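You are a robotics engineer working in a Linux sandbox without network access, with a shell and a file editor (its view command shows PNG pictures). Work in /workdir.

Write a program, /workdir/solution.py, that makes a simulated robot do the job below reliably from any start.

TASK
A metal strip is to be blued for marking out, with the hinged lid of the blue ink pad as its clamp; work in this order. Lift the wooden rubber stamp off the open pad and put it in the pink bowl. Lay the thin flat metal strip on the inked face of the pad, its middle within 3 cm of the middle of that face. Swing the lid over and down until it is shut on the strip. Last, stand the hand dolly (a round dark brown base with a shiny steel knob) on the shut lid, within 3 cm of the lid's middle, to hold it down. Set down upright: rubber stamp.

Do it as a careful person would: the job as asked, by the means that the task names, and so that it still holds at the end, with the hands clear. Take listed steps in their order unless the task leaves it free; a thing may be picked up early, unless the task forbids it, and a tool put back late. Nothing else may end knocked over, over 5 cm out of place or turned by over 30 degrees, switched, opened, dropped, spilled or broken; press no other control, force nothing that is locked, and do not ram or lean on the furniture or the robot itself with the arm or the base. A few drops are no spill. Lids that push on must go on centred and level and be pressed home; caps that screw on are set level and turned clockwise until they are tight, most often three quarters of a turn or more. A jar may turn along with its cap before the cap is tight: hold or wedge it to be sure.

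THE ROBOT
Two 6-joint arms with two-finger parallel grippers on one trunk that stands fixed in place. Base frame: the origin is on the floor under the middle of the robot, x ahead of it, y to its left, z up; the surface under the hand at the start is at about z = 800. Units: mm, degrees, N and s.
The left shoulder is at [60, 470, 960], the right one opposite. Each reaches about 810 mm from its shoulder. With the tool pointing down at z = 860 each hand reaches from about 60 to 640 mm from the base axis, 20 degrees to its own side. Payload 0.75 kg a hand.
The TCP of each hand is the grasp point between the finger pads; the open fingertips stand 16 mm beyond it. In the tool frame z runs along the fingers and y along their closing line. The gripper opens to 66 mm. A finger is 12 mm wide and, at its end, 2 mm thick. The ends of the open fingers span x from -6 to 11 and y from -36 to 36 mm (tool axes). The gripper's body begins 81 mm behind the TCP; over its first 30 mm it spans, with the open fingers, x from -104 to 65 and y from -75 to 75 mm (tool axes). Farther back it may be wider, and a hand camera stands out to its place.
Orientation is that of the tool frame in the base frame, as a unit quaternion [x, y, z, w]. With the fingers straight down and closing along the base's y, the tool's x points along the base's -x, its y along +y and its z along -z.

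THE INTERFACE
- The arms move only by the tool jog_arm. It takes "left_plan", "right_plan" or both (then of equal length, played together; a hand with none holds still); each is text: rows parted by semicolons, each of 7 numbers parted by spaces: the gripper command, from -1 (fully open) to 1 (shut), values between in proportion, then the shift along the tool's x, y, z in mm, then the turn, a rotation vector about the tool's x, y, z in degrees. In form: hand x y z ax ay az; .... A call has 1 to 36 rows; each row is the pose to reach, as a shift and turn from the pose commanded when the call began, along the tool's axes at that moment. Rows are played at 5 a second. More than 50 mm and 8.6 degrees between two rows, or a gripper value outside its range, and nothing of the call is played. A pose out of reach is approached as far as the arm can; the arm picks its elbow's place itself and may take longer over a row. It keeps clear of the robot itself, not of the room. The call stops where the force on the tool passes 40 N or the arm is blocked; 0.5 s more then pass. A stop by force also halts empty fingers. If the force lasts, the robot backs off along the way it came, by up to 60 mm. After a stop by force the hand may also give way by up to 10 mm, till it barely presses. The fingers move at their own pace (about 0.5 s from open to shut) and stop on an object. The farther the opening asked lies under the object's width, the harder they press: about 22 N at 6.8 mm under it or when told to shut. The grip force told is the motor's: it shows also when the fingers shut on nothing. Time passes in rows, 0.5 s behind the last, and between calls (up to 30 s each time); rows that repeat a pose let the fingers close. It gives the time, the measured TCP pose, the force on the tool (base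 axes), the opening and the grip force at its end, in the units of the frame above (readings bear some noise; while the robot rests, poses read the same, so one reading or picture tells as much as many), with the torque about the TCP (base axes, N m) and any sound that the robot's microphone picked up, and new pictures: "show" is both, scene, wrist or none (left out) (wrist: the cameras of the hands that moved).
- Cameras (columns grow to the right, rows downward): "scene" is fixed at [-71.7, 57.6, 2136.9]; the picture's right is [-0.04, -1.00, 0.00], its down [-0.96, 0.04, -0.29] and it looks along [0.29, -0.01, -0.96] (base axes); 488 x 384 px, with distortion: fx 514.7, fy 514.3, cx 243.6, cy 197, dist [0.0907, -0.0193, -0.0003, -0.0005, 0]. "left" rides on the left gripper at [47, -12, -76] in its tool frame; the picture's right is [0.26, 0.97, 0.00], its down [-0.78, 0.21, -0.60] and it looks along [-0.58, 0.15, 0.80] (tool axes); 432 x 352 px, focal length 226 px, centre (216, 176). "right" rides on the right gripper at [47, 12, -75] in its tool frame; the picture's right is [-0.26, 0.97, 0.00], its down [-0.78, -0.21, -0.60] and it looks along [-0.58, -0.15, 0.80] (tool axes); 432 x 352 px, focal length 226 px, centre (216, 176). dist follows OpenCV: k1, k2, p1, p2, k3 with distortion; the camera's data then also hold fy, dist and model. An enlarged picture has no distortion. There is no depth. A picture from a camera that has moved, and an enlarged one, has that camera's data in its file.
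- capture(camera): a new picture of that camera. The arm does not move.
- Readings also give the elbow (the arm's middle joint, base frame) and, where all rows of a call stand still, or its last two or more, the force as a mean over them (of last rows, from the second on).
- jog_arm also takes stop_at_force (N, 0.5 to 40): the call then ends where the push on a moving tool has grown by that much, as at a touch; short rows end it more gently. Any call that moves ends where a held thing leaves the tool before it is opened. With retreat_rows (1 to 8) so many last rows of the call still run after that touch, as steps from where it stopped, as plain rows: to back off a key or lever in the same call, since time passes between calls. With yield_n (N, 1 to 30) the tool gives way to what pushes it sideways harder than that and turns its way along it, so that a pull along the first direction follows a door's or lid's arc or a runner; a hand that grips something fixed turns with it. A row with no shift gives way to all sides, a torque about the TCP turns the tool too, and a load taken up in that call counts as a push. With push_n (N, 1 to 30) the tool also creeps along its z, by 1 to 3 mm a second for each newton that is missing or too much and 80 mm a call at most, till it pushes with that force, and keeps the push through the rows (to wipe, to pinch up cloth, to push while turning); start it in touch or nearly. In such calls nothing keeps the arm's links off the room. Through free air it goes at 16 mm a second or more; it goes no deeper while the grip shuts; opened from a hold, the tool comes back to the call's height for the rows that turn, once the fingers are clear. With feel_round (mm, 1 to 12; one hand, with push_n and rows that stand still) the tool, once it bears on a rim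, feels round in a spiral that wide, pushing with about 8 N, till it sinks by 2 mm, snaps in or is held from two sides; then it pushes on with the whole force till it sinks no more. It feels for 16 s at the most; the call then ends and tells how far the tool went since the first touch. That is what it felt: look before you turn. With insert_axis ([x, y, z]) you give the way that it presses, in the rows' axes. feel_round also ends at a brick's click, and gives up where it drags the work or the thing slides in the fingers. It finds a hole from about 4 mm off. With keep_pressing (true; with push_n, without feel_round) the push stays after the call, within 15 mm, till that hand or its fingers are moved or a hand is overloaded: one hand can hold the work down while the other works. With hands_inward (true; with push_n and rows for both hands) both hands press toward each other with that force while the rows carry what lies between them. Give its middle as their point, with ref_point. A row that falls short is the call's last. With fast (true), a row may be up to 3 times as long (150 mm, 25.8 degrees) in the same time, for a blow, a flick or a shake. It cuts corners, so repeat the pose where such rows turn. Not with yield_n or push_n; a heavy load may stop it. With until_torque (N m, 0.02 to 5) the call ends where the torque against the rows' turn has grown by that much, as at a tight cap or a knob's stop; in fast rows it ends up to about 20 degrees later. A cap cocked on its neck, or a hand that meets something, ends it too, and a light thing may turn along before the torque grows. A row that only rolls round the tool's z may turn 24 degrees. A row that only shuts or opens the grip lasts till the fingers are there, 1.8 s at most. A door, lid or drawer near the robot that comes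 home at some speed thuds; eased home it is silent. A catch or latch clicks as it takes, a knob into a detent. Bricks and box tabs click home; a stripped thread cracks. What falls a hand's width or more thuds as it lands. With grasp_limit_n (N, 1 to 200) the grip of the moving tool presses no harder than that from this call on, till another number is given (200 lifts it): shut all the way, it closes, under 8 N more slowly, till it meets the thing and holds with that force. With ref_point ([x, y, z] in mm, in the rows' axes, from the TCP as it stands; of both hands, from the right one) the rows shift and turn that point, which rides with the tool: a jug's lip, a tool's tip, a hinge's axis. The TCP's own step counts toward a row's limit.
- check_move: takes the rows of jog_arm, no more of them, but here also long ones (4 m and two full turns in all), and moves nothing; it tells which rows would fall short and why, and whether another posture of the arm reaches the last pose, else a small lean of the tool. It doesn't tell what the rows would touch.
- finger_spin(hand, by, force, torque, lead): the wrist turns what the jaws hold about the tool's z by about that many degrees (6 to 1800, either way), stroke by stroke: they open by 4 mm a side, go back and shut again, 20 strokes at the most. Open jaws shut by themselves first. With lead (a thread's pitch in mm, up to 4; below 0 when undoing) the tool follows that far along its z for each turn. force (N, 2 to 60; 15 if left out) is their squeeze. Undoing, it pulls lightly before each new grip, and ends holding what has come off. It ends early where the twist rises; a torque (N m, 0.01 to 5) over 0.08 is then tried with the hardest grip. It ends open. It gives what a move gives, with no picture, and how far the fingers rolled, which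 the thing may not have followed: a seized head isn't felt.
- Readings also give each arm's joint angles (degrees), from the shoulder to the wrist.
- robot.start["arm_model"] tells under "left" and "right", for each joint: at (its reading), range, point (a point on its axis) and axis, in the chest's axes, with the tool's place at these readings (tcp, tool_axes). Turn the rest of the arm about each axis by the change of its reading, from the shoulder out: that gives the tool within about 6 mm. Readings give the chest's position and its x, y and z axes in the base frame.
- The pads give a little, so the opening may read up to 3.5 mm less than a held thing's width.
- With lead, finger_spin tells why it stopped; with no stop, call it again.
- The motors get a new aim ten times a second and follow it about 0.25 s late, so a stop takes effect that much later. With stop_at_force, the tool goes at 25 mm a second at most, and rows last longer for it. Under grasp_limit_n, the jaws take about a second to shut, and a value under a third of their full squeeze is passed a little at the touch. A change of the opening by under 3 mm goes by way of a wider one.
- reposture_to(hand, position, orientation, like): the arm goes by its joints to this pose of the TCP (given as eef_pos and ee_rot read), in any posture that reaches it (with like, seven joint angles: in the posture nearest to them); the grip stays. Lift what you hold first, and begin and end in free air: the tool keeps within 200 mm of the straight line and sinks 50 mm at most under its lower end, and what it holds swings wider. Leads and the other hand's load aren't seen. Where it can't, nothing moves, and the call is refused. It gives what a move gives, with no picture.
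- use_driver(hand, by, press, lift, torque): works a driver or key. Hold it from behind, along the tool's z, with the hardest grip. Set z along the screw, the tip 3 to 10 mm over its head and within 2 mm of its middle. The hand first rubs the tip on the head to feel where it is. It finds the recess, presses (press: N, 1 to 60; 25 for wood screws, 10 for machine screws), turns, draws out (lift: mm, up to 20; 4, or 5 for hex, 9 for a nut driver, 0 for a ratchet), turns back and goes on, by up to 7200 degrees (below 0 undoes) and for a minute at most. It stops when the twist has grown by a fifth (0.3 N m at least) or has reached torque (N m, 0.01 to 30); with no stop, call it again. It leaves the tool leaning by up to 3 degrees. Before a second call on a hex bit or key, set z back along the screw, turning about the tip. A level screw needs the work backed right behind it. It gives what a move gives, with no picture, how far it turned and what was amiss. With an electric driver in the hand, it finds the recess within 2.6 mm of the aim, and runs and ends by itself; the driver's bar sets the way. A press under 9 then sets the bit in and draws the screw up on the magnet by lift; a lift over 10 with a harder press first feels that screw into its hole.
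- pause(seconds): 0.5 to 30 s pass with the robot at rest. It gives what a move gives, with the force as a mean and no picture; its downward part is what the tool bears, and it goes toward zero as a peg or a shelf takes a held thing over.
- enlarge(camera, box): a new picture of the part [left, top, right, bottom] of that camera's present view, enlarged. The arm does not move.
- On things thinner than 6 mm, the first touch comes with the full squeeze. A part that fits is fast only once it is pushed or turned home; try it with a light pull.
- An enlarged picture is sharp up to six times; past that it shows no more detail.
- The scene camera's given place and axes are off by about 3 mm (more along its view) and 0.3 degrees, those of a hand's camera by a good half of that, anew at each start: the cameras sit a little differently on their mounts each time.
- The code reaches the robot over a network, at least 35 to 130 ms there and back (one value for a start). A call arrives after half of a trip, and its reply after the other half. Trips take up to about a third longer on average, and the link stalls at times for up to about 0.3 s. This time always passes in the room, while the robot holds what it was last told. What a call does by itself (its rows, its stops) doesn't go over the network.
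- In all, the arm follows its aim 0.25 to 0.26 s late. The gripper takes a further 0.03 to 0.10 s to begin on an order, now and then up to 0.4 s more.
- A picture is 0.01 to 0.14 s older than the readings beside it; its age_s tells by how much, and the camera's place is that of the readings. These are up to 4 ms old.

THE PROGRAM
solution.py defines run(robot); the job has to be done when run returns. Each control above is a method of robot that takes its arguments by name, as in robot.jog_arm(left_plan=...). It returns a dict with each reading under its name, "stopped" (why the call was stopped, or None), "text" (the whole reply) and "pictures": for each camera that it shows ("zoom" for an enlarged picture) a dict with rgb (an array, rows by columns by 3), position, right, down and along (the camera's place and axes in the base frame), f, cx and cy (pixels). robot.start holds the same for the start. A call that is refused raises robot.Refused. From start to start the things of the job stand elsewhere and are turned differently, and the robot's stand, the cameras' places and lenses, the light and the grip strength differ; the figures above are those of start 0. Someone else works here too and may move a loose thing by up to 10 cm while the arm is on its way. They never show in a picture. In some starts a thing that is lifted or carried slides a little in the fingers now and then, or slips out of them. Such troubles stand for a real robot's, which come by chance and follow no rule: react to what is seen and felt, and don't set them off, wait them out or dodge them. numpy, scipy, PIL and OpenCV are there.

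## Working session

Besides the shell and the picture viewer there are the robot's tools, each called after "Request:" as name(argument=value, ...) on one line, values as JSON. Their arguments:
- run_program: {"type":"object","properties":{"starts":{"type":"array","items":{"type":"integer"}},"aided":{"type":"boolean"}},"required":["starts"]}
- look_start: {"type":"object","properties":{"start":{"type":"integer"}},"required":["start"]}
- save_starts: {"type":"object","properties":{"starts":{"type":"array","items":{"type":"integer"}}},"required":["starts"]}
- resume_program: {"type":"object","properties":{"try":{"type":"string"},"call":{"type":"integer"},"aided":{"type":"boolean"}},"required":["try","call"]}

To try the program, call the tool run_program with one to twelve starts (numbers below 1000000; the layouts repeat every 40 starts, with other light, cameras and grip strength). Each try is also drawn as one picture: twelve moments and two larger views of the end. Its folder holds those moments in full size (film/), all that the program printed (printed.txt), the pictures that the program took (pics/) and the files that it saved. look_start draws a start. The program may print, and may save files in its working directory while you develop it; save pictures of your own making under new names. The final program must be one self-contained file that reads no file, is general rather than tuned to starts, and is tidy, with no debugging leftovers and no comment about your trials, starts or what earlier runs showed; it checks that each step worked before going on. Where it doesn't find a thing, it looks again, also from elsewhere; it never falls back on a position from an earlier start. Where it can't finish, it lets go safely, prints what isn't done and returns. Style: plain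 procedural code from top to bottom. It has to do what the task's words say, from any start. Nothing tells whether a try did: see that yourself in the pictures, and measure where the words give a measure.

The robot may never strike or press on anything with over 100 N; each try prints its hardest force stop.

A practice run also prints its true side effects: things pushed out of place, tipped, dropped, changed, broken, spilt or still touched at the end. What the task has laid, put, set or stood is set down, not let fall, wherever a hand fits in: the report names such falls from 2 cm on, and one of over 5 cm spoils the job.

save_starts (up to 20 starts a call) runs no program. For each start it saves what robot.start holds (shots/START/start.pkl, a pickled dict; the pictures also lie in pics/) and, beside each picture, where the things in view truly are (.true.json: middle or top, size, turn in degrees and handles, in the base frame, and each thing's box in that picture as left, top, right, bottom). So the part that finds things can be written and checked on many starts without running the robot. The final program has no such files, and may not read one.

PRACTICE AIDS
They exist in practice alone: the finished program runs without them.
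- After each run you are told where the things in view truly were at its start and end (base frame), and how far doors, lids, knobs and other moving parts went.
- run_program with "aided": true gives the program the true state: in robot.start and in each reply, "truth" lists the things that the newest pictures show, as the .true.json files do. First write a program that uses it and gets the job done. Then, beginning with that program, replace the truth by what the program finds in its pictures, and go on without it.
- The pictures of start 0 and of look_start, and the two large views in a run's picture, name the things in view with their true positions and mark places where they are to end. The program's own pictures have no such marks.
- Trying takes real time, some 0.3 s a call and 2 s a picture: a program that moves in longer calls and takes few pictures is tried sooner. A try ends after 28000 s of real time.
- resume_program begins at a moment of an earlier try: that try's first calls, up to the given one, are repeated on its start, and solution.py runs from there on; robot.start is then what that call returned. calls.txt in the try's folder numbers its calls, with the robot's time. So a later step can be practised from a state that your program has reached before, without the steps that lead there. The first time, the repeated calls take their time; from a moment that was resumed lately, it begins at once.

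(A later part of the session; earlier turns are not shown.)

```bash
cd /workdir/runs/004_start3; ls . pics | tr '\n' ' '; grep -n "^left\ [012]\|^right [012]" printed.txt | sed -n 5,32p; grep -A3 "taken" printed.txt | tail -5; python3 - <<'E'
import pickle,cv2,numpy as np
L=pickle.load(open('log.pkl','rb'))
z=[r['pictures']['zoom']['rgb'] for n,k,r in L if n=='enlarge']
print([a.shape for a in z])
z=[cv2.resize(a,(640,512)) for a in z]
cv2.imwrite('/workdir/dev/a.png',np.vstack([np.hstack(z[:2]),np.hstack(z[2:])])[:,:,::-1])
h=[r['pictures'][k['camera']]['rgb'] for n,k,r in L if n=='capture' and k['camera']!='scene']
print(len(h))
cv2.imwrite('/workdir/dev/b.png',np.vstack([np.hstack(h[i:i+4]) for i in range(0,16,4)])[:,:,::-1])
print([r['text'] for n,k,r in L if 'right_plan' in k][3])
E
```

```text
.: calls.txt film film.png log.pkl pics printed.txt solution.py  pics: 000_left.json 000_left.png 000_right.json 000_right.png 000_scene.json 000_scene.png 006_scene.json 006_scene.png 007_zoom.json 007_zoom.png 008_zoom.json 008_zoom.png 009_zoom.json 009_zoom.png 010_zoom.json 010_zoom.png 015_left.json 015_left.png 019_left.json 019_left.png 024_left.json 024_left.png 028_left.json 028_left.png 033_left.json 033_left.png 040_left.json 040_left.png 045_left.json 045_left.png 050_left.json 050_left.png 057_left.json 057_left.png 062_left.json 062_left.png 066_left.json 066_left.png 071_left.json 071_left.png 075_left.json 075_left.png 083_right.json 083_right.png 087_right.json 087_right.png 092_right.json 092_right.png 30:left 0 err [-0.7  1.4  1.1] [ 0.2 -0.9  0.1] [-11.0, 14.7, -7.6] None 10.5
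31:left 1 err [-0.4 -2.   0.4] [ 0.1 -0.3  0.1] [-12.4, 16.2, -8.3] None 11.4
32:left 2 err [ 0.6 -1.2  0.6] [ 0.1 -0.2  0. ] [-0.1, -0.6, 2.9] None 12.4
33:left 0 err [-0.2  1.1  4.6] [-0.2  0.  -0.3] [1.1, -1.8, 6.1] None 13.6
34:left 1 err [ 0.4 -0.3 -3. ] [-0.3  0.5  0.1] [-4.5, 6.6, 2.1] None 14.6
35:left 2 err [ 0.4  1.  -3.3] [0.2 0.2 0.1] [-5.2, 7.6, -2.1] None 15.5
36:left 0 err [ 1.3 -0.8  5.4] [-0.  -0.5  0.1] [1.2, -1.3, 4.9] None 16.5
37:left 1 err [-0.4 -1.  -0.2] [-0.1 -0.1  0.2] [-2.3, 0.2, 4.5] None 17.5
38:left 2 err [-0.8 -0.1 -2.1] [ 0.1  0.  -0.2] [2.3, -3.6, 6.1] None 18.4
39:left 0 err [  0.2   1.6 -14.6] [1.6 1.1 0.1] [7.1, -16.3, -3.3] None 20.0
40:left 1 err [-0.2 -0.3 -0.3] [ 0.  -0.3 -0.1] [7.2, -14.1, -5.1] None 21.0
41:left 2 err [-1.5  0.  -0.4] [ 0.2  0.1 -0.2] [2.5, -8.9, -6.4] None 21.9
42:left 0 err [ 1.2 -1.2 12.4] [-1.6 -0.2  0.5] [1.7, -5.8, 1.6] None 23.1
43:left 1 err [-0.1  0.5  6.1] [-0.8 -0.6  0.1] [-0.1, -2.8, 5.6] None 24.1
44:left 2 err [-0.4  0.1 -0.4] [-0.  -0.4 -0.3] [-1.1, -1.0, 6.1] None 25.0
45:left 0 err [-0.4  2.  -4. ] [ 0.7 -0.1 -0.5] [-9.7, 15.1, -5.8] None 27.3
46:left 1 err [-0.2  0.  -1.2] [ 0.5  0.3 -0.1] [-7.8, 13.6, -4.6] None 28.2
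47:left 0 err [ 4.4 -0.5  2.3] [-0.5  0.1  0.2] [-3.9, 11.6, -1.2] None 29.9
48:left 1 err [ -1.1  -2.4 -24.2] [2.3 1.3 0.1] [11.4, -22.7, 2.2] None 31.0
49:left 2 err [-1.1 -0.9 -3.8] [0.5 0.1 0.1] [0.3, -1.4, -7.9] None 31.9
50:left 0 err [-0.7 -1.1 11.6] [-0.9 -0.5  0.1] [11.5, -23.2, 2.1] None 33.3
51:left 1 err [0.8 0.  7.1] [-0.9 -0.5 -0.2] [-4.6, 7.0, -3.3] None 34.3
52:left 2 err [1.3 0.7 8.3] [-0.7 -0.6 -0.2] [-8.6, 20.2, -0.5] None 35.2
53:left 0 err [  1.2  -0.3 -18. ] [1.8 0.8 0.5] [3.5, -21.6, -3.4] None 37.0
54:left 1 err [-0.5  0.2 -2.5] [ 0.4 -0.2 -0.1] [3.5, -22.2, -3.7] None 38.0
55:left 2 err [-0.4  1.  -0.7] [ 0.1 -0.3  0. ] [1.7, -15.2, -5.4] None 38.9
56:left 0 err [-2.3  1.6 22.1] [-2.4 -0.3 -0.3] [-6.7, 14.1, -4.6] None 41.0
57:left 1 err [ 1.2 -0.1 -0.4] [0.  0.3 0. ] [-8.7, 17.3, -4.3] None 42.0
taken
['stopped', 'text', 'taken', 'truth', 'pictures']
4.06 times; it has an f, cx and cy of its own {'position': array([ 420. ,  -23.4, 1776.4]), 'right': array([0.7682, 0.6402, 0.    ]), 'down': array([ 0.6323, -0.7587, -0.1568]), 'along': array([-0.1004,  0.1205, -0.9876]), 'f': 2091.3, 'cx': 104.9, 'cy': -295.6, 'age_s': 0.096, 'rgb': (385, 488, 3)}
left 0 err [-0.7  1.4  1.1] [ 0.2 -0.9  0.1] [-11.0, 14.7, -7.6] None 10.5
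left 1 err [-0.4 -2.   0.4] [ 0.1 -0.3  0.1] [-12.4, 16.2, -8.3] None 11.4
[(385, 488, 3), (385, 488, 3), (385, 488, 3), (385, 488, 3)]
16
clock: 67.0
left_eef_pos: [248.0, 420.6, 1051.0]
left_ee_rot: [-0.002, 1.0, -0.004, 0.005]
left_wrist_force: [5.9, -1.1, 2.9]
left_moment: [-0.07, -0.16, -0.03]
left_width: 65.9
left_gripper_force: 0.2
left_joint angles: [14.5, -31.9, 0.0, 121.0, 0.2, 90.2, 14.8]
left_elbow: [-44.0, 497.1, 1246.0]
right_eef_pos: [466.6, -110.0, 1027.7]
right_ee_rot: [0.0, 1.0, -0.001, 0.0]
right_wrist_force: [-8.0, -8.2, -1.9]
right_moment: [0.31, -0.17, 0.11]
right_width: 65.9
right_gripper_force: 0.1
right_joint angles: [41.5, 50.8, 0.0, 14.8, -0.1, 114.4, 41.4]
right_elbow: [261.9, -291.0, 1103.9]
right hand out of reach, approached as far as the arm can: row 1 (row 1: the arm is stretched; short by 28.0 mm and 0.0 degrees)
right joints allow a turn about the tool's z of: [130.0, -210.0]
chest position: [-0.1, 0.0, 959.9]
chest axes: [[1.0, 0.0, 0.0], [0.0, 1.0, 0.0], [0.0, 0.0, 1.0]]grep: warning: stray \ before white space
```

View /workdir/dev/a.png

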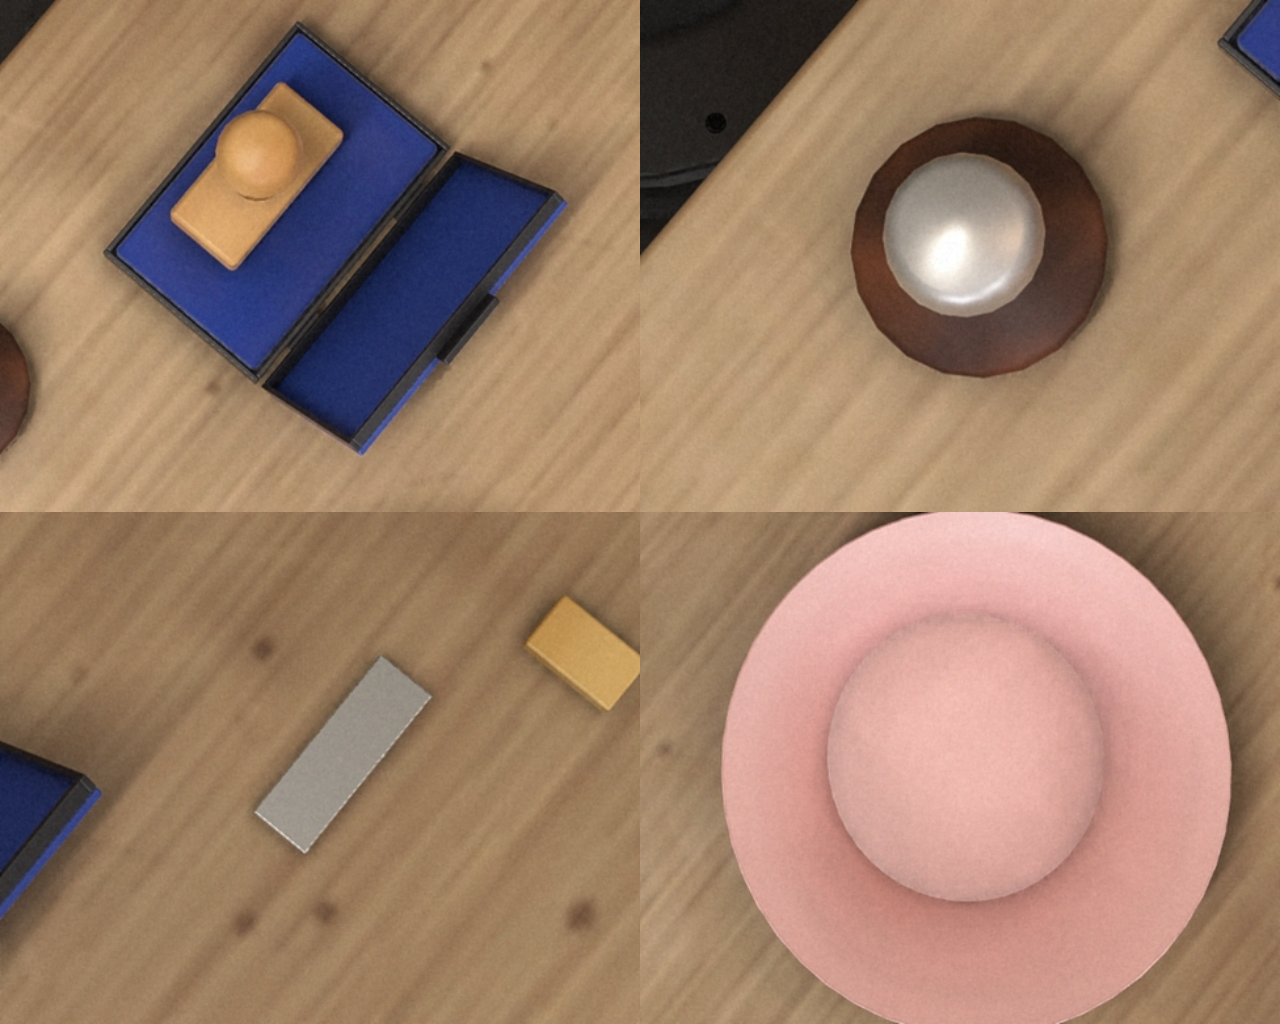

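View /workdir/dev/b.png

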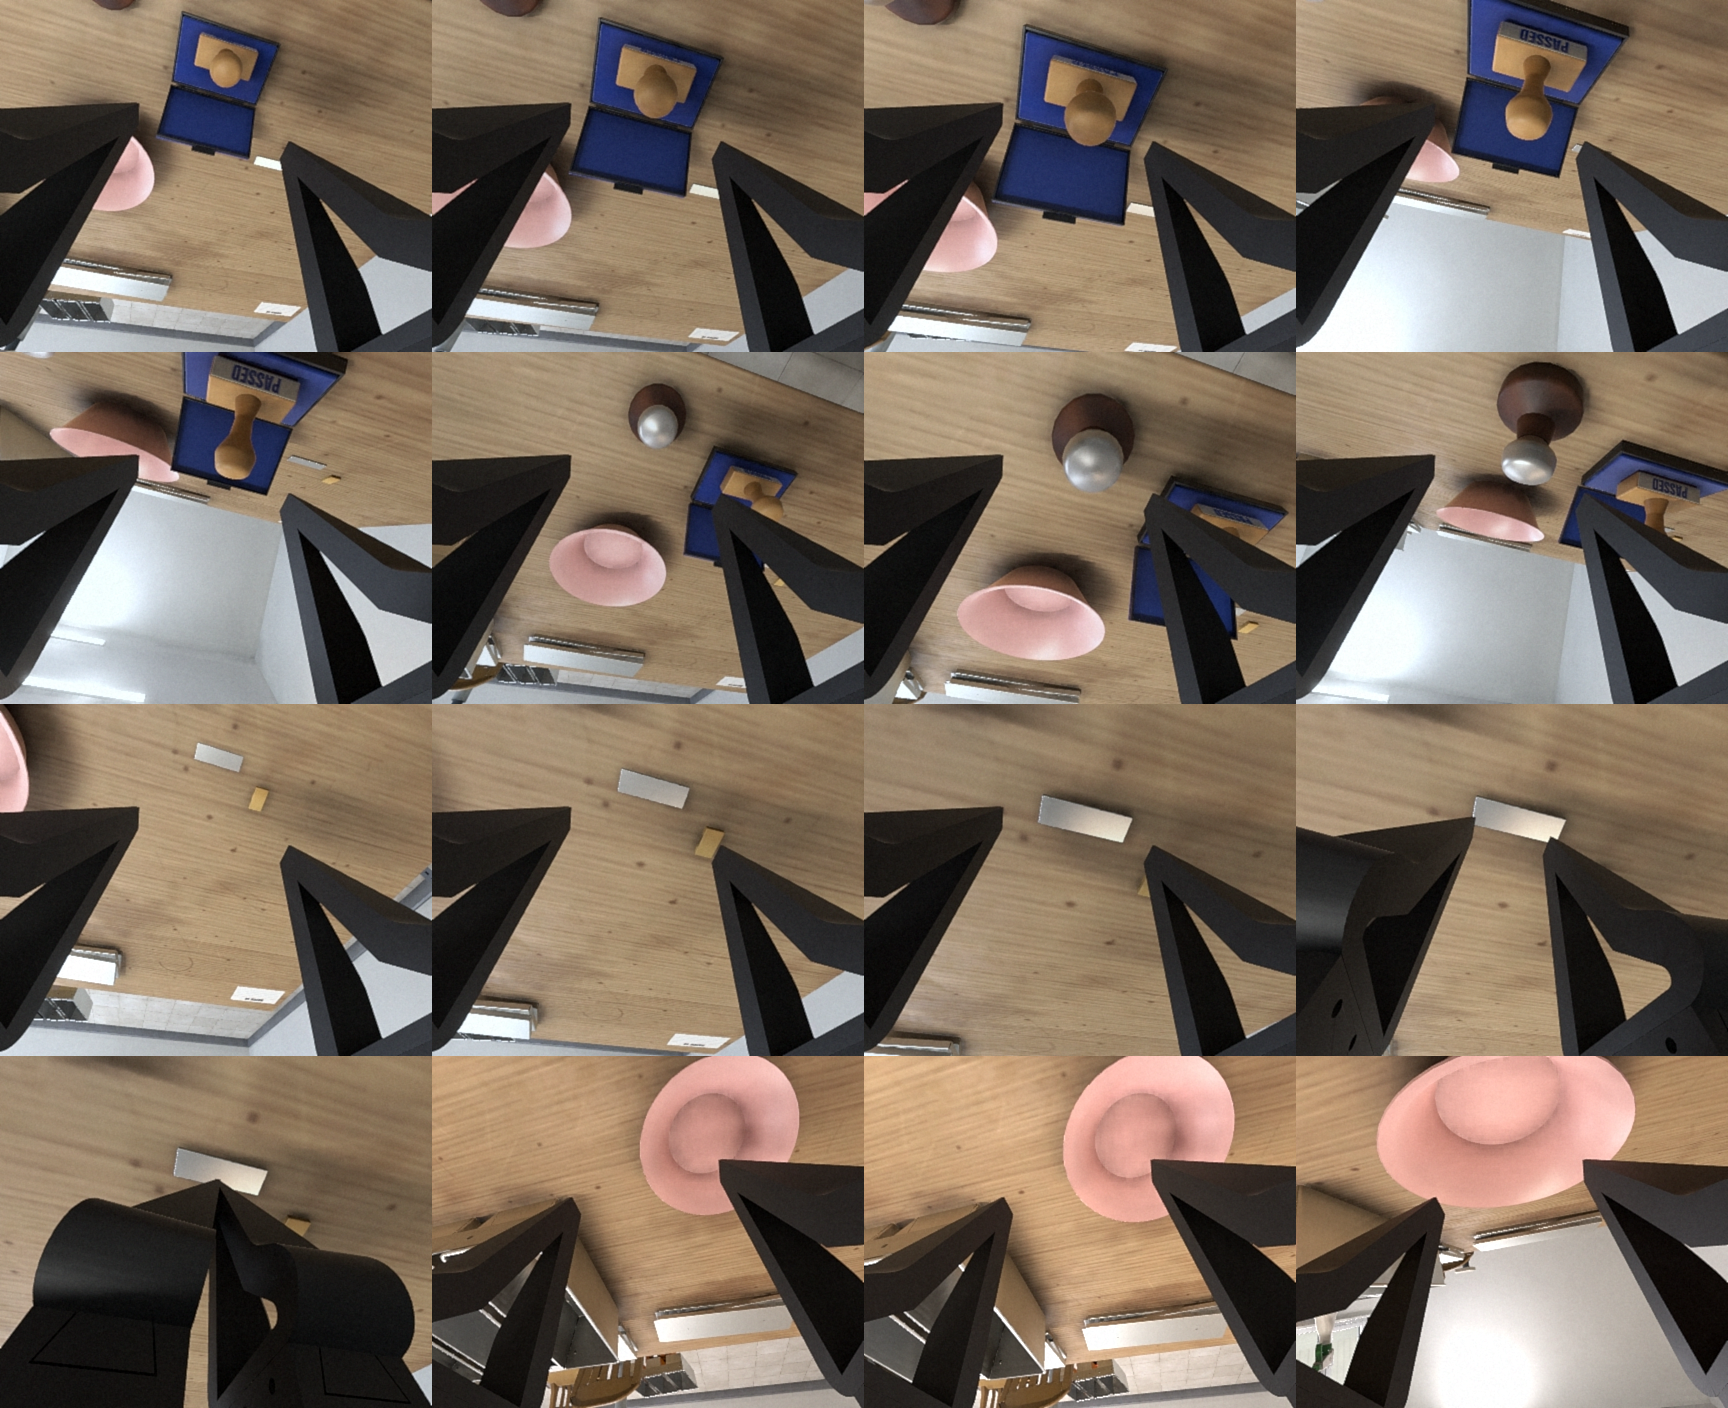

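```bash
cd /workdir; cat > dev/kin.py <<'E'
import numpy as np
from scipy.spatial.transform import Rotation as Rot
class Arm:
    def __init__(s,start,h):
        m=start['arm_model'][h]; s.at=np.array(m['at']); s.pt=np.array(m['point']); s.ax=np.array(m['axis'])
        s.tcp=np.array(m['tcp']); s.R=np.array(m['tool_axes']).T; s.c=np.array(start['chest position']); s.rng=np.array(m['range'])
        s.R=Rot.from_matrix(s.R).as_matrix()
    def fk(s,q,jac=False):
        R=np.eye(3); t=np.zeros(3); J=[]
        for i in (0,1,3,4,5,6):
            a=s.ax[i]/np.linalg.norm(s.ax[i]); J.append((R@a,R@s.pt[i]+t))
            Ri=Rot.from_rotvec(a*np.radians(q[i]-s.at[i])).as_matrix()
            t=t+R@(s.pt[i]-Ri@s.pt[i]); R=R@Ri
        p=R@s.tcp+t
        if jac: return p+s.c,R@s.R,np.array([np.r_[np.cross(a,p-o),a] for a,o in J]).T
        return p+s.c,R@s.R
    def ik(s,p,R,q):
        q=np.array(q,float)
        for i in range(40):
            p0,R0,J=s.fk(q,True)
            e=np.r_[p-p0,Rot.from_matrix(R@R0.T).as_rotvec()]
            W=np.diag([1,1,1,200,200,200]);A=W@J
            dq=np.linalg.solve(A.T@A+np.eye(6)*1,A.T@W@e)
            q[[0,1,3,4,5,6]]+=np.degrees(dq)
            if np.abs(dq).max()<1e-5: break
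        return q
E
cat > dev/an1.py <<'E'
import pickle,sys,numpy as np
sys.path.insert(0,'dev')
from kin import *
np.set_printoptions(suppress=True,linewidth=200,precision=1)
L=pickle.load(open('runs/004_start3/log.pkl','rb')); S=pickle.load(open('shots/3/start.pkl','rb'))
h='left';A=Arm(S,h)
print(np.linalg.norm(np.diff(A.pt,axis=0),axis=1),np.linalg.norm(A.tcp-A.pt[5]))
p=np.array(S[h+'_eef_pos']);R=Rot.from_quat(S[h+'_ee_rot']);I=[0,1,3,4,5,6]
qp=np.array(S[h+'_joint angles'])
for n,k,r in L:
    if h+'_plan' not in k: continue
    row=np.array(k[h+'_plan'].split(';')[-1].split(),float)
    p=p+R.apply(row[1:4]);R=R*Rot.from_rotvec(row[4:],degrees=True)
    q=np.array(r[h+'_joint angles']); qc=A.ik(p,R.as_matrix(),q)
    print(r['clock'],'meas-cmd',np.array(r[h+'_eef_pos'])-p,'dqc',(qc-qp)[I],'q-qc',(q-qc)[I],'q',q[[1,3]],'fk',A.fk(q)[0]-r[h+'_eef_pos'])
    qp=qc
E
python3 dev/an1.py
```

```text
[ 48.    0.  305.9 199.9 100.  104.7] 199.70793674764158
2.1 meas-cmd [ 2.9 -0.9  0.8] dqc [-34.8 -33.3  38.4   0.   -5.6 -34.7] q-qc [-0.2  0.9 -0.7  0.3  0.3 -0.3] q [-30.1 119.9] fk [-0.2 -0.  -0.2]
3.1 meas-cmd [2.3 0.8 0.2] dqc [ 0.3 -0.9  0.7 -0.3 -0.2  0.4] q-qc [-0.8  0.7 -0.5  0.5  0.3 -1. ] q [-31.1 120.8] fk [-0.3 -0.3 -0. ]
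10.5 meas-cmd [-0.1  2.1  1.7] dqc [ 38.2  53.1 -52.8  -0.5  -0.1  38.2] q-qc [-0.1 -0.5  0.5  0.  -0.2 -0.1] q [20.7 69. ] fk [-0.  -0.2  0.2]
11.4 meas-cmd [-0.5  0.1  2.1] dqc [-0.3  0.6 -0.8  0.9  0.5 -0.4] q-qc [ 0.2 -0.3  0.  -0.4  0.   0.3] q [21.6 67.8] fk [-0.1  0.1 -0.1]
12.4 meas-cmd [ 0.1 -1.1  2.7] dqc [-0.3 -0.2  0.4  0.3 -0.1 -0.4] q-qc [ 0.3 -0.1 -0.5 -0.5  0.1  0.5] q [21.6 67.7] fk [-0.2 -0.4  0.2]
13.6 meas-cmd [0.6 0.2 7.3] dqc [ -0.1   0.9  10.2   0.3 -11.1  -0.2] q-qc [ 0.1 -0.6 -0.4 -0.5  0.5  0.1] q [22. 78.] fk [ 0.1  0.3 -0.7]
14.6 meas-cmd [ 1.1 -0.1  4.3] dqc [ 0.1  0.5  0.1 -0.1 -0.4  0.5] q-qc [-0.  -0.4 -0.2 -0.   0.1 -0.2] q [22.7 78.3] fk [-0.5 -0.1 -0.3]
15.5 meas-cmd [1.5 0.9 1. ] dqc [ 0.3 -0.2 -0.2 -0.6  0.5  0.3] q-qc [-0.3 -0.1  0.   0.2 -0.1 -0.3] q [22.7 78.3] fk [ 0.2  0.  -0. ]
16.5 meas-cmd [ 2.8 -0.   6.4] dqc [ 0.1  1.4  4.  -0.  -5.7  0. ] q-qc [-0.1 -0.3 -0.7 -0.3  0.5 -0. ] q [23.9 81.6] fk [-0.1 -0.2 -0.3]
17.5 meas-cmd [ 2.4 -1.1  6.2] dqc [-0.1  0.2  0.7  0.4 -0.7 -0.3] q-qc [-0.  -0.2 -0.8 -0.3  0.5  0.3] q [24.2 82.2] fk [ 0.1 -0.3 -0.1]
18.4 meas-cmd [ 1.6 -1.2  4.1] dqc [-0.1 -0.  -0.   0.   0.2 -0.4] q-qc [ 0.1 -0.2 -0.5 -0.3  0.2  0.3] q [24.2 82.5] fk [-0.2 -0.3  0.3]
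20.0 meas-cmd [  1.8   0.4 -10.8] dqc [ 14.7  -9.7  20.  -33.8 -17.9  32.8] q-qc [-0.2  1.7 -0.5  0.2  0.2 -0.3] q [ 16.5 102.5] fk [-0.2  0.2 -0.2]
21.0 meas-cmd [  1.7  -0.3 -11.1] dqc [ 0.3 -1.9  0.1 -0.6  0.1  0.5] q-qc [-0.   1.8 -0.4 -0.4  0.1  0.1] q [ 14.7 102.7] fk [-0.2 -0.1 -0.3]
21.9 meas-cmd [  0.1  -0.3 -11.5] dqc [-0.2 -0.  -0.1  0.4  0.1 -0.3] q-qc [ 0.1  1.8 -0.3 -0.2  0.2 -0. ] q [ 14.6 102.7] fk [-0.4  0.1 -0.3]
23.1 meas-cmd [ 1.3 -1.4  1.1] dqc [ 11.9   0.7   8.9 -26.6   4.7  29.9] q-qc [-0.1  0.3 -0.8  0.5  0.3 -0.5] q [ 13.8 111.1] fk [-0.4 -0.3  0. ]
24.1 meas-cmd [ 1.2 -0.9  7.2] dqc [ 0.1  1.5  0.5 -0.5 -0.4  0.3] q-qc [ 0.  -0.6 -0.4  0.1  0.6  0. ] q [ 14.4 112. ] fk [-0.4  0.3 -0.4]
25.0 meas-cmd [ 0.8 -0.9  6.8] dqc [-0.1  0.9 -0.2  0.4 -0.3 -0.6] q-qc [ 0.2 -0.6 -0.1 -0.4  0.5  0.6] q [ 15.3 112. ] fk [-0.3  0.1 -0.4]
27.3 meas-cmd [-0.6  2.2  2.8] dqc [-20.5  -0.3 -30.   60.6  23.9 -56.2] q-qc [ 0.2 -1.   0.9 -0.5 -0.5  0.2] q [14.6 83. ] fk [-0.3  0.4 -0.2]
28.2 meas-cmd [-0.9  2.2  1.6] dqc [-0.1 -0.1 -0.7  0.5  0.2  0.3] q-qc [ 0.2 -0.5  0.3 -0.5  0.1 -0.1] q [15.  81.8] fk [-0.1 -0.2  0.2]
29.9 meas-cmd [2.8 1.6 3.5] dqc [  4.8  38.3 -66.7  -0.   27.8   5.2] q-qc [-0.2 -0.5  0.3 -0.3 -0.1 -0.4] q [53.3 15. ] fk [-0.4  0.   0.3]
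31.0 meas-cmd [  1.7  -0.8 -20.8] dqc [ 0.5 -2.9  6.3 -0.3 -2.9  0.1] q-qc [-0.1  3.  -1.7 -0.2  0.9 -0.2] q [53.9 19.3] fk [ 0.5  0.3 -0.2]
31.9 meas-cmd [  1.   -2.6 -24.5] dqc [-0.2 -3.4  1.7 -0.1 -0.9 -0.3] q-qc [ 0.2  4.2 -3.3 -0.3  1.9  0.2] q [51.7 19.4] fk [-0.3 -0.2  0.3]
33.3 meas-cmd [ -1.4   0.6 -13. ] dqc [ -0.1  -4.9  27.9   0.1 -23.4  -0.3] q-qc [ 0.2  1.7 -0.6 -0.3  0.7  0.5] q [44.3 49.9] fk [-0.  -0.1 -0.3]
34.3 meas-cmd [-0.7  1.  -5.9] dqc [-0.1  1.2  0.   0.  -0.2 -0.2] q-qc [ 0.1  0.5  0.2 -0.3  0.   0.2] q [44.3 50.8] fk [-0.1  0.3 -0.5]
35.2 meas-cmd [0.6 1.7 2.4] dqc [ 0.1  1.2 -0.8  0.   0.7  0.3] q-qc [ 0.  -0.6  0.8 -0.5 -0.3 -0.1] q [44.3 50.6] fk [-0.1  0.2 -0.7]
37.0 meas-cmd [  1.8   1.6 -15.9] dqc [ 17.8  -8.1  25.4 -43.  -16.5  34.7] q-qc [-0.2  2.  -0.6  0.3  0.2 -0.2] q [38.8 74.6] fk [-0.4 -0.2  0.1]
38.0 meas-cmd [  1.4   1.3 -18.4] dqc [ 0.3 -2.6  1.4 -0.8 -0.5  0.5] q-qc [-0.1  2.4 -0.5 -0.2  0.5 -0.1] q [36.6 76. ] fk [0.4 0.4 0.1]
38.9 meas-cmd [  1.    2.2 -19.1] dqc [-0.1 -0.3 -0.   0.3 -0.1 -0.1] q-qc [ 0.1  2.4 -0.3 -0.5  0.6  0.3] q [36.3 76.2] fk [-0.6 -0.1  0. ]
41.0 meas-cmd [-1.8 -0.1  3.2] dqc [-18.3  14.7 -55.6  44.6  41.  -35.1] q-qc [ 0.3 -0.6  0.7 -0.5 -0.3  0.1] q [48.  21.6] fk [ 0.1  0.  -0.8]
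42.0 meas-cmd [-0.4 -0.3  2.8] dqc [ 0.2  2.8 -1.1 -0.8  0.5  0.2] q-qc [ 0.2  0.6 -1.7 -0.3  0.9 -0.1] q [52.  18.1] fk [-0.2 -0.2  0.4]
44.5 meas-cmd [ -1.6  -1.4 -13.2] dqc [-31.7 -25.3  45.3  -0.5 -20.  -31.9] q-qc [0.1 1.6 0.1 0.3 0.3 0.1] q [27.7 65.2] fk [ 0.1  0.3 -0.7]
45.5 meas-cmd [ -1.3  -0.1 -16.7] dqc [-0.1 -1.7 -0.4 -0.2 -0.1 -0.2] q-qc [0.1 1.6 0.5 0.2 0.2 0.1] q [26.1 65.2] fk [-0.2 -0.1  0. ]
46.5 meas-cmd [ -0.5   0.8 -17.2] dqc [ 0.1 -0.2 -0.4  0.1  0.1 -0. ] q-qc [-0.   1.7  0.6  0.1  0.1  0.1] q [26.  64.9] fk [-0.3 -0.2 -0.6]
47.8 meas-cmd [1.  0.9 7. ] dqc [  0.1   3.5  13.5  -0.  -17.    0. ] q-qc [-0.2 -0.7 -0.2  0.2  0.3 -0.3] q [27.1 77.6] fk [-0.2 -0.3 -0.1]
48.8 meas-cmd [1.8 0.4 7.1] dqc [ 0.1  2.4  0.8 -0.  -0.2  0.5] q-qc [-0.2 -0.7 -0.2  0.1  0.2 -0.2] q [29.5 78.3] fk [ 0.1 -0.   0. ]
49.7 meas-cmd [2.2 0.3 5.9] dqc [ 0.  -0.   0.1 -0.   0.1 -0.1] q-qc [-0.2 -0.5 -0.2  0.1  0.1 -0.1] q [29.7 78.4] fk [-0.3  0.1 -0.8]
50.7 meas-cmd [ 2.6 -0.3  7.1] dqc [ 0.   3.5  3.9 -0.1 -7.5 -0. ] q-qc [-0.2 -0.6 -0.5  0.2  0.4 -0.1] q [33.1 82.1] fk [0.1 0.3 0. ]
51.7 meas-cmd [ 2.  -0.2  5.3] dqc [-0.   0.1  0.1 -0.  -0.2 -0.1] q-qc [-0.2 -0.5 -0.3  0.3  0.2 -0.3] q [33.3 82.4] fk [-0.1  0.1 -0.1]
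52.6 meas-cmd [1.6 0.4 3.1] dqc [ 0.  -0.2 -0.1 -0.1  0.   0.3] q-qc [-0.1 -0.3 -0.2  0.1  0.2 -0.5] q [33.3 82.4] fk [-0.2 -0.4  0.3]
53.6 meas-cmd [0.3 0.5 0.8] dqc [-0.1 -0.2 -0.   0.3 -0.   0.2] q-qc [-0.1  0.  -0.2  0.1  0.3 -0.5] q [33.4 82.4] fk [-0.1 -0.1 -0.5]
54.6 meas-cmd [-0.6  0.3 -1.6] dqc [-0.1 -0.2 -0.   0.  -0.1 -0.1] q-qc [-0.   0.3 -0.1  0.2  0.3 -0. ] q [33.4 82.4] fk [-0.4 -0.2 -0.4]
55.5 meas-cmd [-1.5  0.1 -4.1] dqc [-0.1 -0.2 -0.1 -0.   0.1 -0.4] q-qc [ 0.1  0.5 -0.1  0.2  0.2 -0. ] q [33.4 82.4] fk [-0.4 -0.2 -0.3]
56.5 meas-cmd [-1.4  0.3 -6.5] dqc [-0.1 -0.3 -0.1 -0.   0.1 -0.1] q-qc [ 0.   0.8  0.   0.2  0.  -0.1] q [33.4 82.4] fk [-0.5 -0.2 -0.4]
57.5 meas-cmd [-1.5  0.8 -8.9] dqc [ 0.1 -0.2 -0.1 -0.1  0.2  0.1] q-qc [-0.   1.   0.1  0.3 -0.2 -0.2] q [33.4 82.4] fk [-0.4 -0.4 -0.4]
58.5 meas-cmd [ -2.5   1.4 -11. ] dqc [ 0.1 -0.3 -0.  -0.1  0.1  0.2] q-qc [-0.   1.2  0.1  0.2 -0.1 -0.2] q [33.3 82.4] fk [-0.1 -0.4  0.2]
61.8 meas-cmd [ 3.2  0.3 -1.3] dqc [-17.7 -64.4  38.4   0.6  25.6 -17.9] q-qc [-0.6  0.7 -0.2  0.3 -0.3 -0.7] q [-31.6 120.5] fk [-0.3 -0.  -0.1]
62.7 meas-cmd [1.9 0.9 0.5] dqc [ 0.9  0.6  0.1 -0.5  0.5  1. ] q-qc [-1.  -0.1  0.   0.7 -0.6 -0.9] q [-31.8 120.8] fk [ 0.  -0.2 -0. ]
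```

```bash
cd /workdir; cat > dev/lib.py <<'E'
import numpy as np, pickle
from scipy.spatial.transform import Rotation as Rot
from kin import Arm
np.set_printoptions(suppress=True,linewidth=200,precision=1)
I=[0,1,3,4,5,6]
SH={'left':np.array([60,470.]),'right':np.array([60,-470.])}
def tool(az,tilt,roll=0):
    return (Rot.from_euler('z',az,degrees=True)*Rot.from_euler('y',180-tilt,degrees=True)*Rot.from_euler('z',roll,degrees=True)).as_matrix()
class Rig:
    def __init__(s,robot):
        s.robot=robot; s.r=robot.start; s.log=[('start',{},robot.start,None)]
        s.arm={h:Arm(robot.start,h) for h in SH}
        s.cmd={h:s.pose(h) for h in SH}; s.g={h:-1 for h in SH}
    def call(s,name,**k):
        r=getattr(s.robot,name)(**k)
        if 'left_eef_pos' in r: s.r=r
        s.log.append((name,k,r,dict(s.cmd)))
        return r
    def pose(s,h): return np.array(s.r[h+'_eef_pos']),Rot.from_quat(s.r[h+'_ee_rot']).as_matrix()
    def q(s,h): return np.array(s.r[h+'_joint angles'])
    def go(s,h,p,R,g=None,step=30,hold=0,**k):
        if g is not None: s.g[h]=g
        p0,R0=s.cmd[h]; p=np.array(p,float)
        d=R0.T@(p-p0); w=np.degrees(Rot.from_matrix(R0.T@R).as_rotvec())
        m=int(max(1,np.ceil(np.linalg.norm(d)/step),np.ceil(np.linalg.norm(w)/7)))
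        fr=[(j+1)/m for j in range(m)]+[1]*hold
        rows=';'.join(' '.join(f'{v:.3f}' for v in [s.g[h],*(d*f),*(w*f)]) for f in fr)
        s.cmd[h]=(p,R)
        r=s.call('jog_arm',**{h+'_plan':rows},**k)
        if r['stopped'] or 'out of reach' in r['text']: print('STOP',r['stopped'],[l for l in r['text'].split('\n') if 'reach' in l])
        return r
    def save(s): pickle.dump(s.log,open('log.pkl','wb'))
E
cat > solution.py <<'E'
import sys; sys.path.insert(0,'/workdir/dev')
from lib import *
def run(robot):
    G=Rig(robot)
    T={t['name']:t for t in robot.start['truth'] if 'top' not in t}
    G.go('left',[250,470,1050],tool(0,0)); G.go('right',[250,-470,1050],tool(0,0))
    G.call('capture',camera='scene')
    for x in (0,244):
        for y in (0,192): G.call('enlarge',camera='scene',box=[x,y,x+244,y+192])
    rng=np.random.default_rng(1)
    for h,names in (('left',['rubber stamp','aluminium offcut','hand dolly']),('right',['rubber stamp','hand dolly'])):
        A=G.arm[h]
        for n in names:
            c=np.array(T[n]['centre']); v=c[:2]-SH[h]; az=np.degrees(np.arctan2(v[1],v[0]))
            top={'r':875,'a':815,'h':852}[n[0]]
            k=0
            for t in (0,15,30,45,55):
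                R=tool(az+rng.uniform(-15,15),t); g=np.r_[c[:2],top]
                q0=np.array([0,20,0,80,0,60,0.]); q0[0]=abs(az)
                q=A.ik(g-R[:,2]*45+[0,0,15],R,q0)
                if q[3]<35 or np.linalg.norm(A.fk(q)[0]-(g-R[:,2]*45+[0,0,15]))>1: continue
                hi=g-R[:,2]*120; hi[2]=max(hi[2],960)
                G.go(h,hi,R); G.call('capture',camera=h)
                if n[0]=='a' and t>20: break
                p=g-R[:,2]*50+[0,0,20]
                G.go(h,p,R,step=15); G.call('capture',camera=h)
                for j in range(3): G.go(h,p+rng.normal(size=3)*[5,5,3]+[0,0,8],R)
                G.go(h,hi+[0,0,20],R)
                k+=1
                if k==3: break
        G.go(h,[250,SH[h][1],1050],tool(0,0))
    G.save()
E
```

```text
(no output)
```

Request:
run_program(starts=[3,9,32], aided=true)

```text
start 3: the program ran to its end; ended at 109 s after 123 calls; force stops 0; side effects: none; picture: runs/005_start3/film.png
truly, at the start (base frame, mm): rubber stamp middle [341.0, 100.0, 851.0], turned -90.0 degrees; pink bowl top [514.0, -37.0, 804.0], turned 56.0 degrees; aluminium offcut middle [471.0, 213.0, 801.0], turned -90.0 degrees; ink pad middle [351.0, 100.0, 806.0], turned -90.0 degrees; ink pad lid middle [412.0, 100.0, 841.0], turned to 120.6 degrees (shut 0.0, open 170.0); hand dolly middle [303.0, -28.0, 831.0], turned -83.0 degrees; pink bowl middle [514.0, -37.0, 828.0], turned 56.0 degrees; wood chip middle [501.0, 270.0, 802.0], turned -90.0 degrees
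truly, at the end (base frame, mm): rubber stamp middle [341.0, 100.0, 851.0], turned -90.0 degrees; pink bowl top [514.0, -37.0, 804.0], turned 56.0 degrees; aluminium offcut middle [471.0, 213.0, 801.0], turned -90.0 degrees; ink pad middle [351.0, 100.0, 806.0], turned -90.0 degrees; ink pad lid middle [412.0, 100.0, 841.0], turned to 120.6 degrees (shut 0.0, open 170.0); hand dolly middle [303.0, -28.0, 831.0], turned -83.0 degrees; wood chip middle [501.0, 270.0, 802.0], turned -90.0 degrees
truly, parts that move: ink pad lid turns from 0 (shut) to 170 (open) degrees: 120.6 at the start, 120.6 to 120.6 on the way, 120.6 at the end

start 9: the program ran to its end; ended at 108 s after 115 calls; force stops 0; side effects: none; picture: runs/005_start9/film.png
truly, at the start (base frame, mm): rubber stamp middle [490.0, 11.0, 851.0], turned -90.0 degrees; pink bowl top [638.0, -132.0, 804.0], turned -87.0 degrees; aluminium offcut middle [569.0, 126.0, 801.0], turned -90.0 degrees; ink pad middle [500.0, 11.0, 806.0], turned -90.0 degrees; ink pad lid middle [561.0, 11.0, 841.0], turned to 120.6 degrees (shut 0.0, open 170.0); hand dolly middle [352.0, -96.0, 831.0], turned -5.0 degrees; wood chip middle [650.0, 181.0, 802.0], turned -90.0 degrees
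truly, at the end (base frame, mm): rubber stamp middle [490.0, 11.0, 851.0], turned -90.0 degrees; pink bowl top [638.0, -132.0, 804.0], turned -87.0 degrees; aluminium offcut middle [569.0, 126.0, 801.0], turned -90.0 degrees; ink pad middle [500.0, 11.0, 806.0], turned -90.0 degrees; ink pad lid middle [561.0, 11.0, 841.0], turned to 120.6 degrees (shut 0.0, open 170.0); hand dolly middle [352.0, -96.0, 831.0], turned -5.0 degrees
truly, parts that move: ink pad lid turns from 0 (shut) to 170 (open) degrees: 120.6 at the start, 120.6 to 120.6 on the way, 120.6 at the end
STOP None ["right hand out of reach, approached as far as the arm can: row 3 (row 3: the arm can't take that pose from this posture; short by 3.0 mm and 2.0 degrees)"]

start 32: the program ran to its end; ended at 112 s after 123 calls; force stops 0; side effects: none; picture: runs/005_start32/film.png
truly, at the start (base frame, mm): rubber stamp middle [390.0, 12.0, 851.0], turned -90.0 degrees; pink bowl top [582.0, -150.0, 804.0], turned 148.0 degrees; aluminium offcut middle [509.0, 151.0, 801.0], turned -90.0 degrees; ink pad middle [400.0, 12.0, 806.0], turned -90.0 degrees; ink pad lid middle [461.0, 12.0, 841.0], turned to 120.6 degrees (shut 0.0, open 170.0); hand dolly middle [390.0, -124.0, 831.0], turned 180.0 degrees; wood chip middle [550.0, 182.0, 802.0], turned -90.0 degrees; pink bowl middle [582.0, -150.0, 828.0], turned 148.0 degrees
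truly, at the end (base frame, mm): rubber stamp middle [389.0, 15.0, 851.0], turned -90.0 degrees; pink bowl top [582.0, -150.0, 804.0], turned 148.0 degrees; aluminium offcut middle [509.0, 151.0, 801.0], turned -90.0 degrees; ink pad middle [399.0, 14.0, 806.0], turned -90.0 degrees; ink pad lid middle [460.0, 14.0, 840.0], turned to 120.9 degrees (shut 0.0, open 170.0); hand dolly middle [390.0, -124.0, 831.0], turned 180.0 degrees; large loaf tin set middle [645.0, -500.0, 855.0], turned -90.0 degrees
truly, parts that move: ink pad lid turns from 0 (shut) to 170 (open) degrees: 120.6 at the start, 120.6 to 120.9 on the way, 120.9 at the end
STOP None ['left hand out of reach, approached as far as the arm can: row 17 (row 17: the arm is stretched; short by 7.0 mm and 1.0 degrees)']
STOP None ['left hand out of reach, approached as far as the arm can: row 3 (row 3: the arm is stretched; short by 21.0 mm and 0.0 degrees)']
```

```bash
cd /workdir; cat > dev/reg.py <<'E'
import numpy as np,cv2,pickle,sys,time
from scipy.spatial.transform import Rotation as Rot
np.set_printoptions(suppress=True,linewidth=200,precision=1)
def axes(P): 
    M=np.array([P['right'],P['down'],P['along']],float).T
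    return Rot.from_matrix(M).as_matrix()
def proj(P,X,pose=None):
    c,M=pose if pose is not None else (np.array(P['position']),axes(P))
    d=(X-c)@M; x=d[...,0]/d[...,2]; y=d[...,1]/d[...,2]
    if 'dist' in P:
        k1,k2,p1,p2,k3=P['dist']; r=x*x+y*y; k=1+k1*r+k2*r*r+k3*r**3
        x,y=x*k+2*p1*x*y+p2*(r+2*x*x),y*k+p1*(r+2*y*y)+2*p2*x*y
    return np.stack([P['cx']+P['f']*x,P['cy']+P.get('fy',P['f'])*y],-1)
X0,Y0,W,H=100,-500,800,1000
def grid(z=800):
    gx,gy=np.meshgrid(np.arange(W)+X0,np.arange(H)+Y0); return np.stack([gx,gy,gx*0+z],-1).astype(float)
def warp(P,X,pose=None,off=0.5):
    uv=(proj(P,X,pose)-off).astype(np.float32); h,w=P['rgb'].shape[:2]
    c,M=pose if pose is not None else (np.array(P['position']),axes(P))
    ok=(uv[...,0]>=0)&(uv[...,0]<=w-1)&(uv[...,1]>=0)&(uv[...,1]<=h-1)&(((X-c)@M)[...,2]>0)
    return cv2.remap(P['rgb'],uv[...,0],uv[...,1],cv2.INTER_LINEAR),ok
def ortho(Ps):
    X=grid(); o=np.zeros((H,W,3),np.float32); n=np.zeros((H,W),bool)
    for P in Ps:
        im,ok=warp(P,X); o[ok]=im[ok]; n|=ok
    return o,n
if __name__=='__main__':
    L=pickle.load(open(sys.argv[1],'rb'))
    Z=[r['pictures']['zoom'] for n,k,r,c in L if n=='enlarge']
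    o,n=ortho(Z)
    Hs=[r['pictures'][k['camera']] for n,k,r,c in L if n=='capture' and k['camera']!='scene']
    ims=[o]+[warp(Hs[i],grid())[0]*warp(Hs[i],grid())[1][...,None] for i in (1,7,13)]
    cv2.imwrite('dev/a.png',np.hstack([a[400:900,100:550] for a in ims])[:,:,::-1].astype(np.uint8))
E
python3 dev/reg.py runs/005_start3/log.pkl
```

```text
(no output)
```

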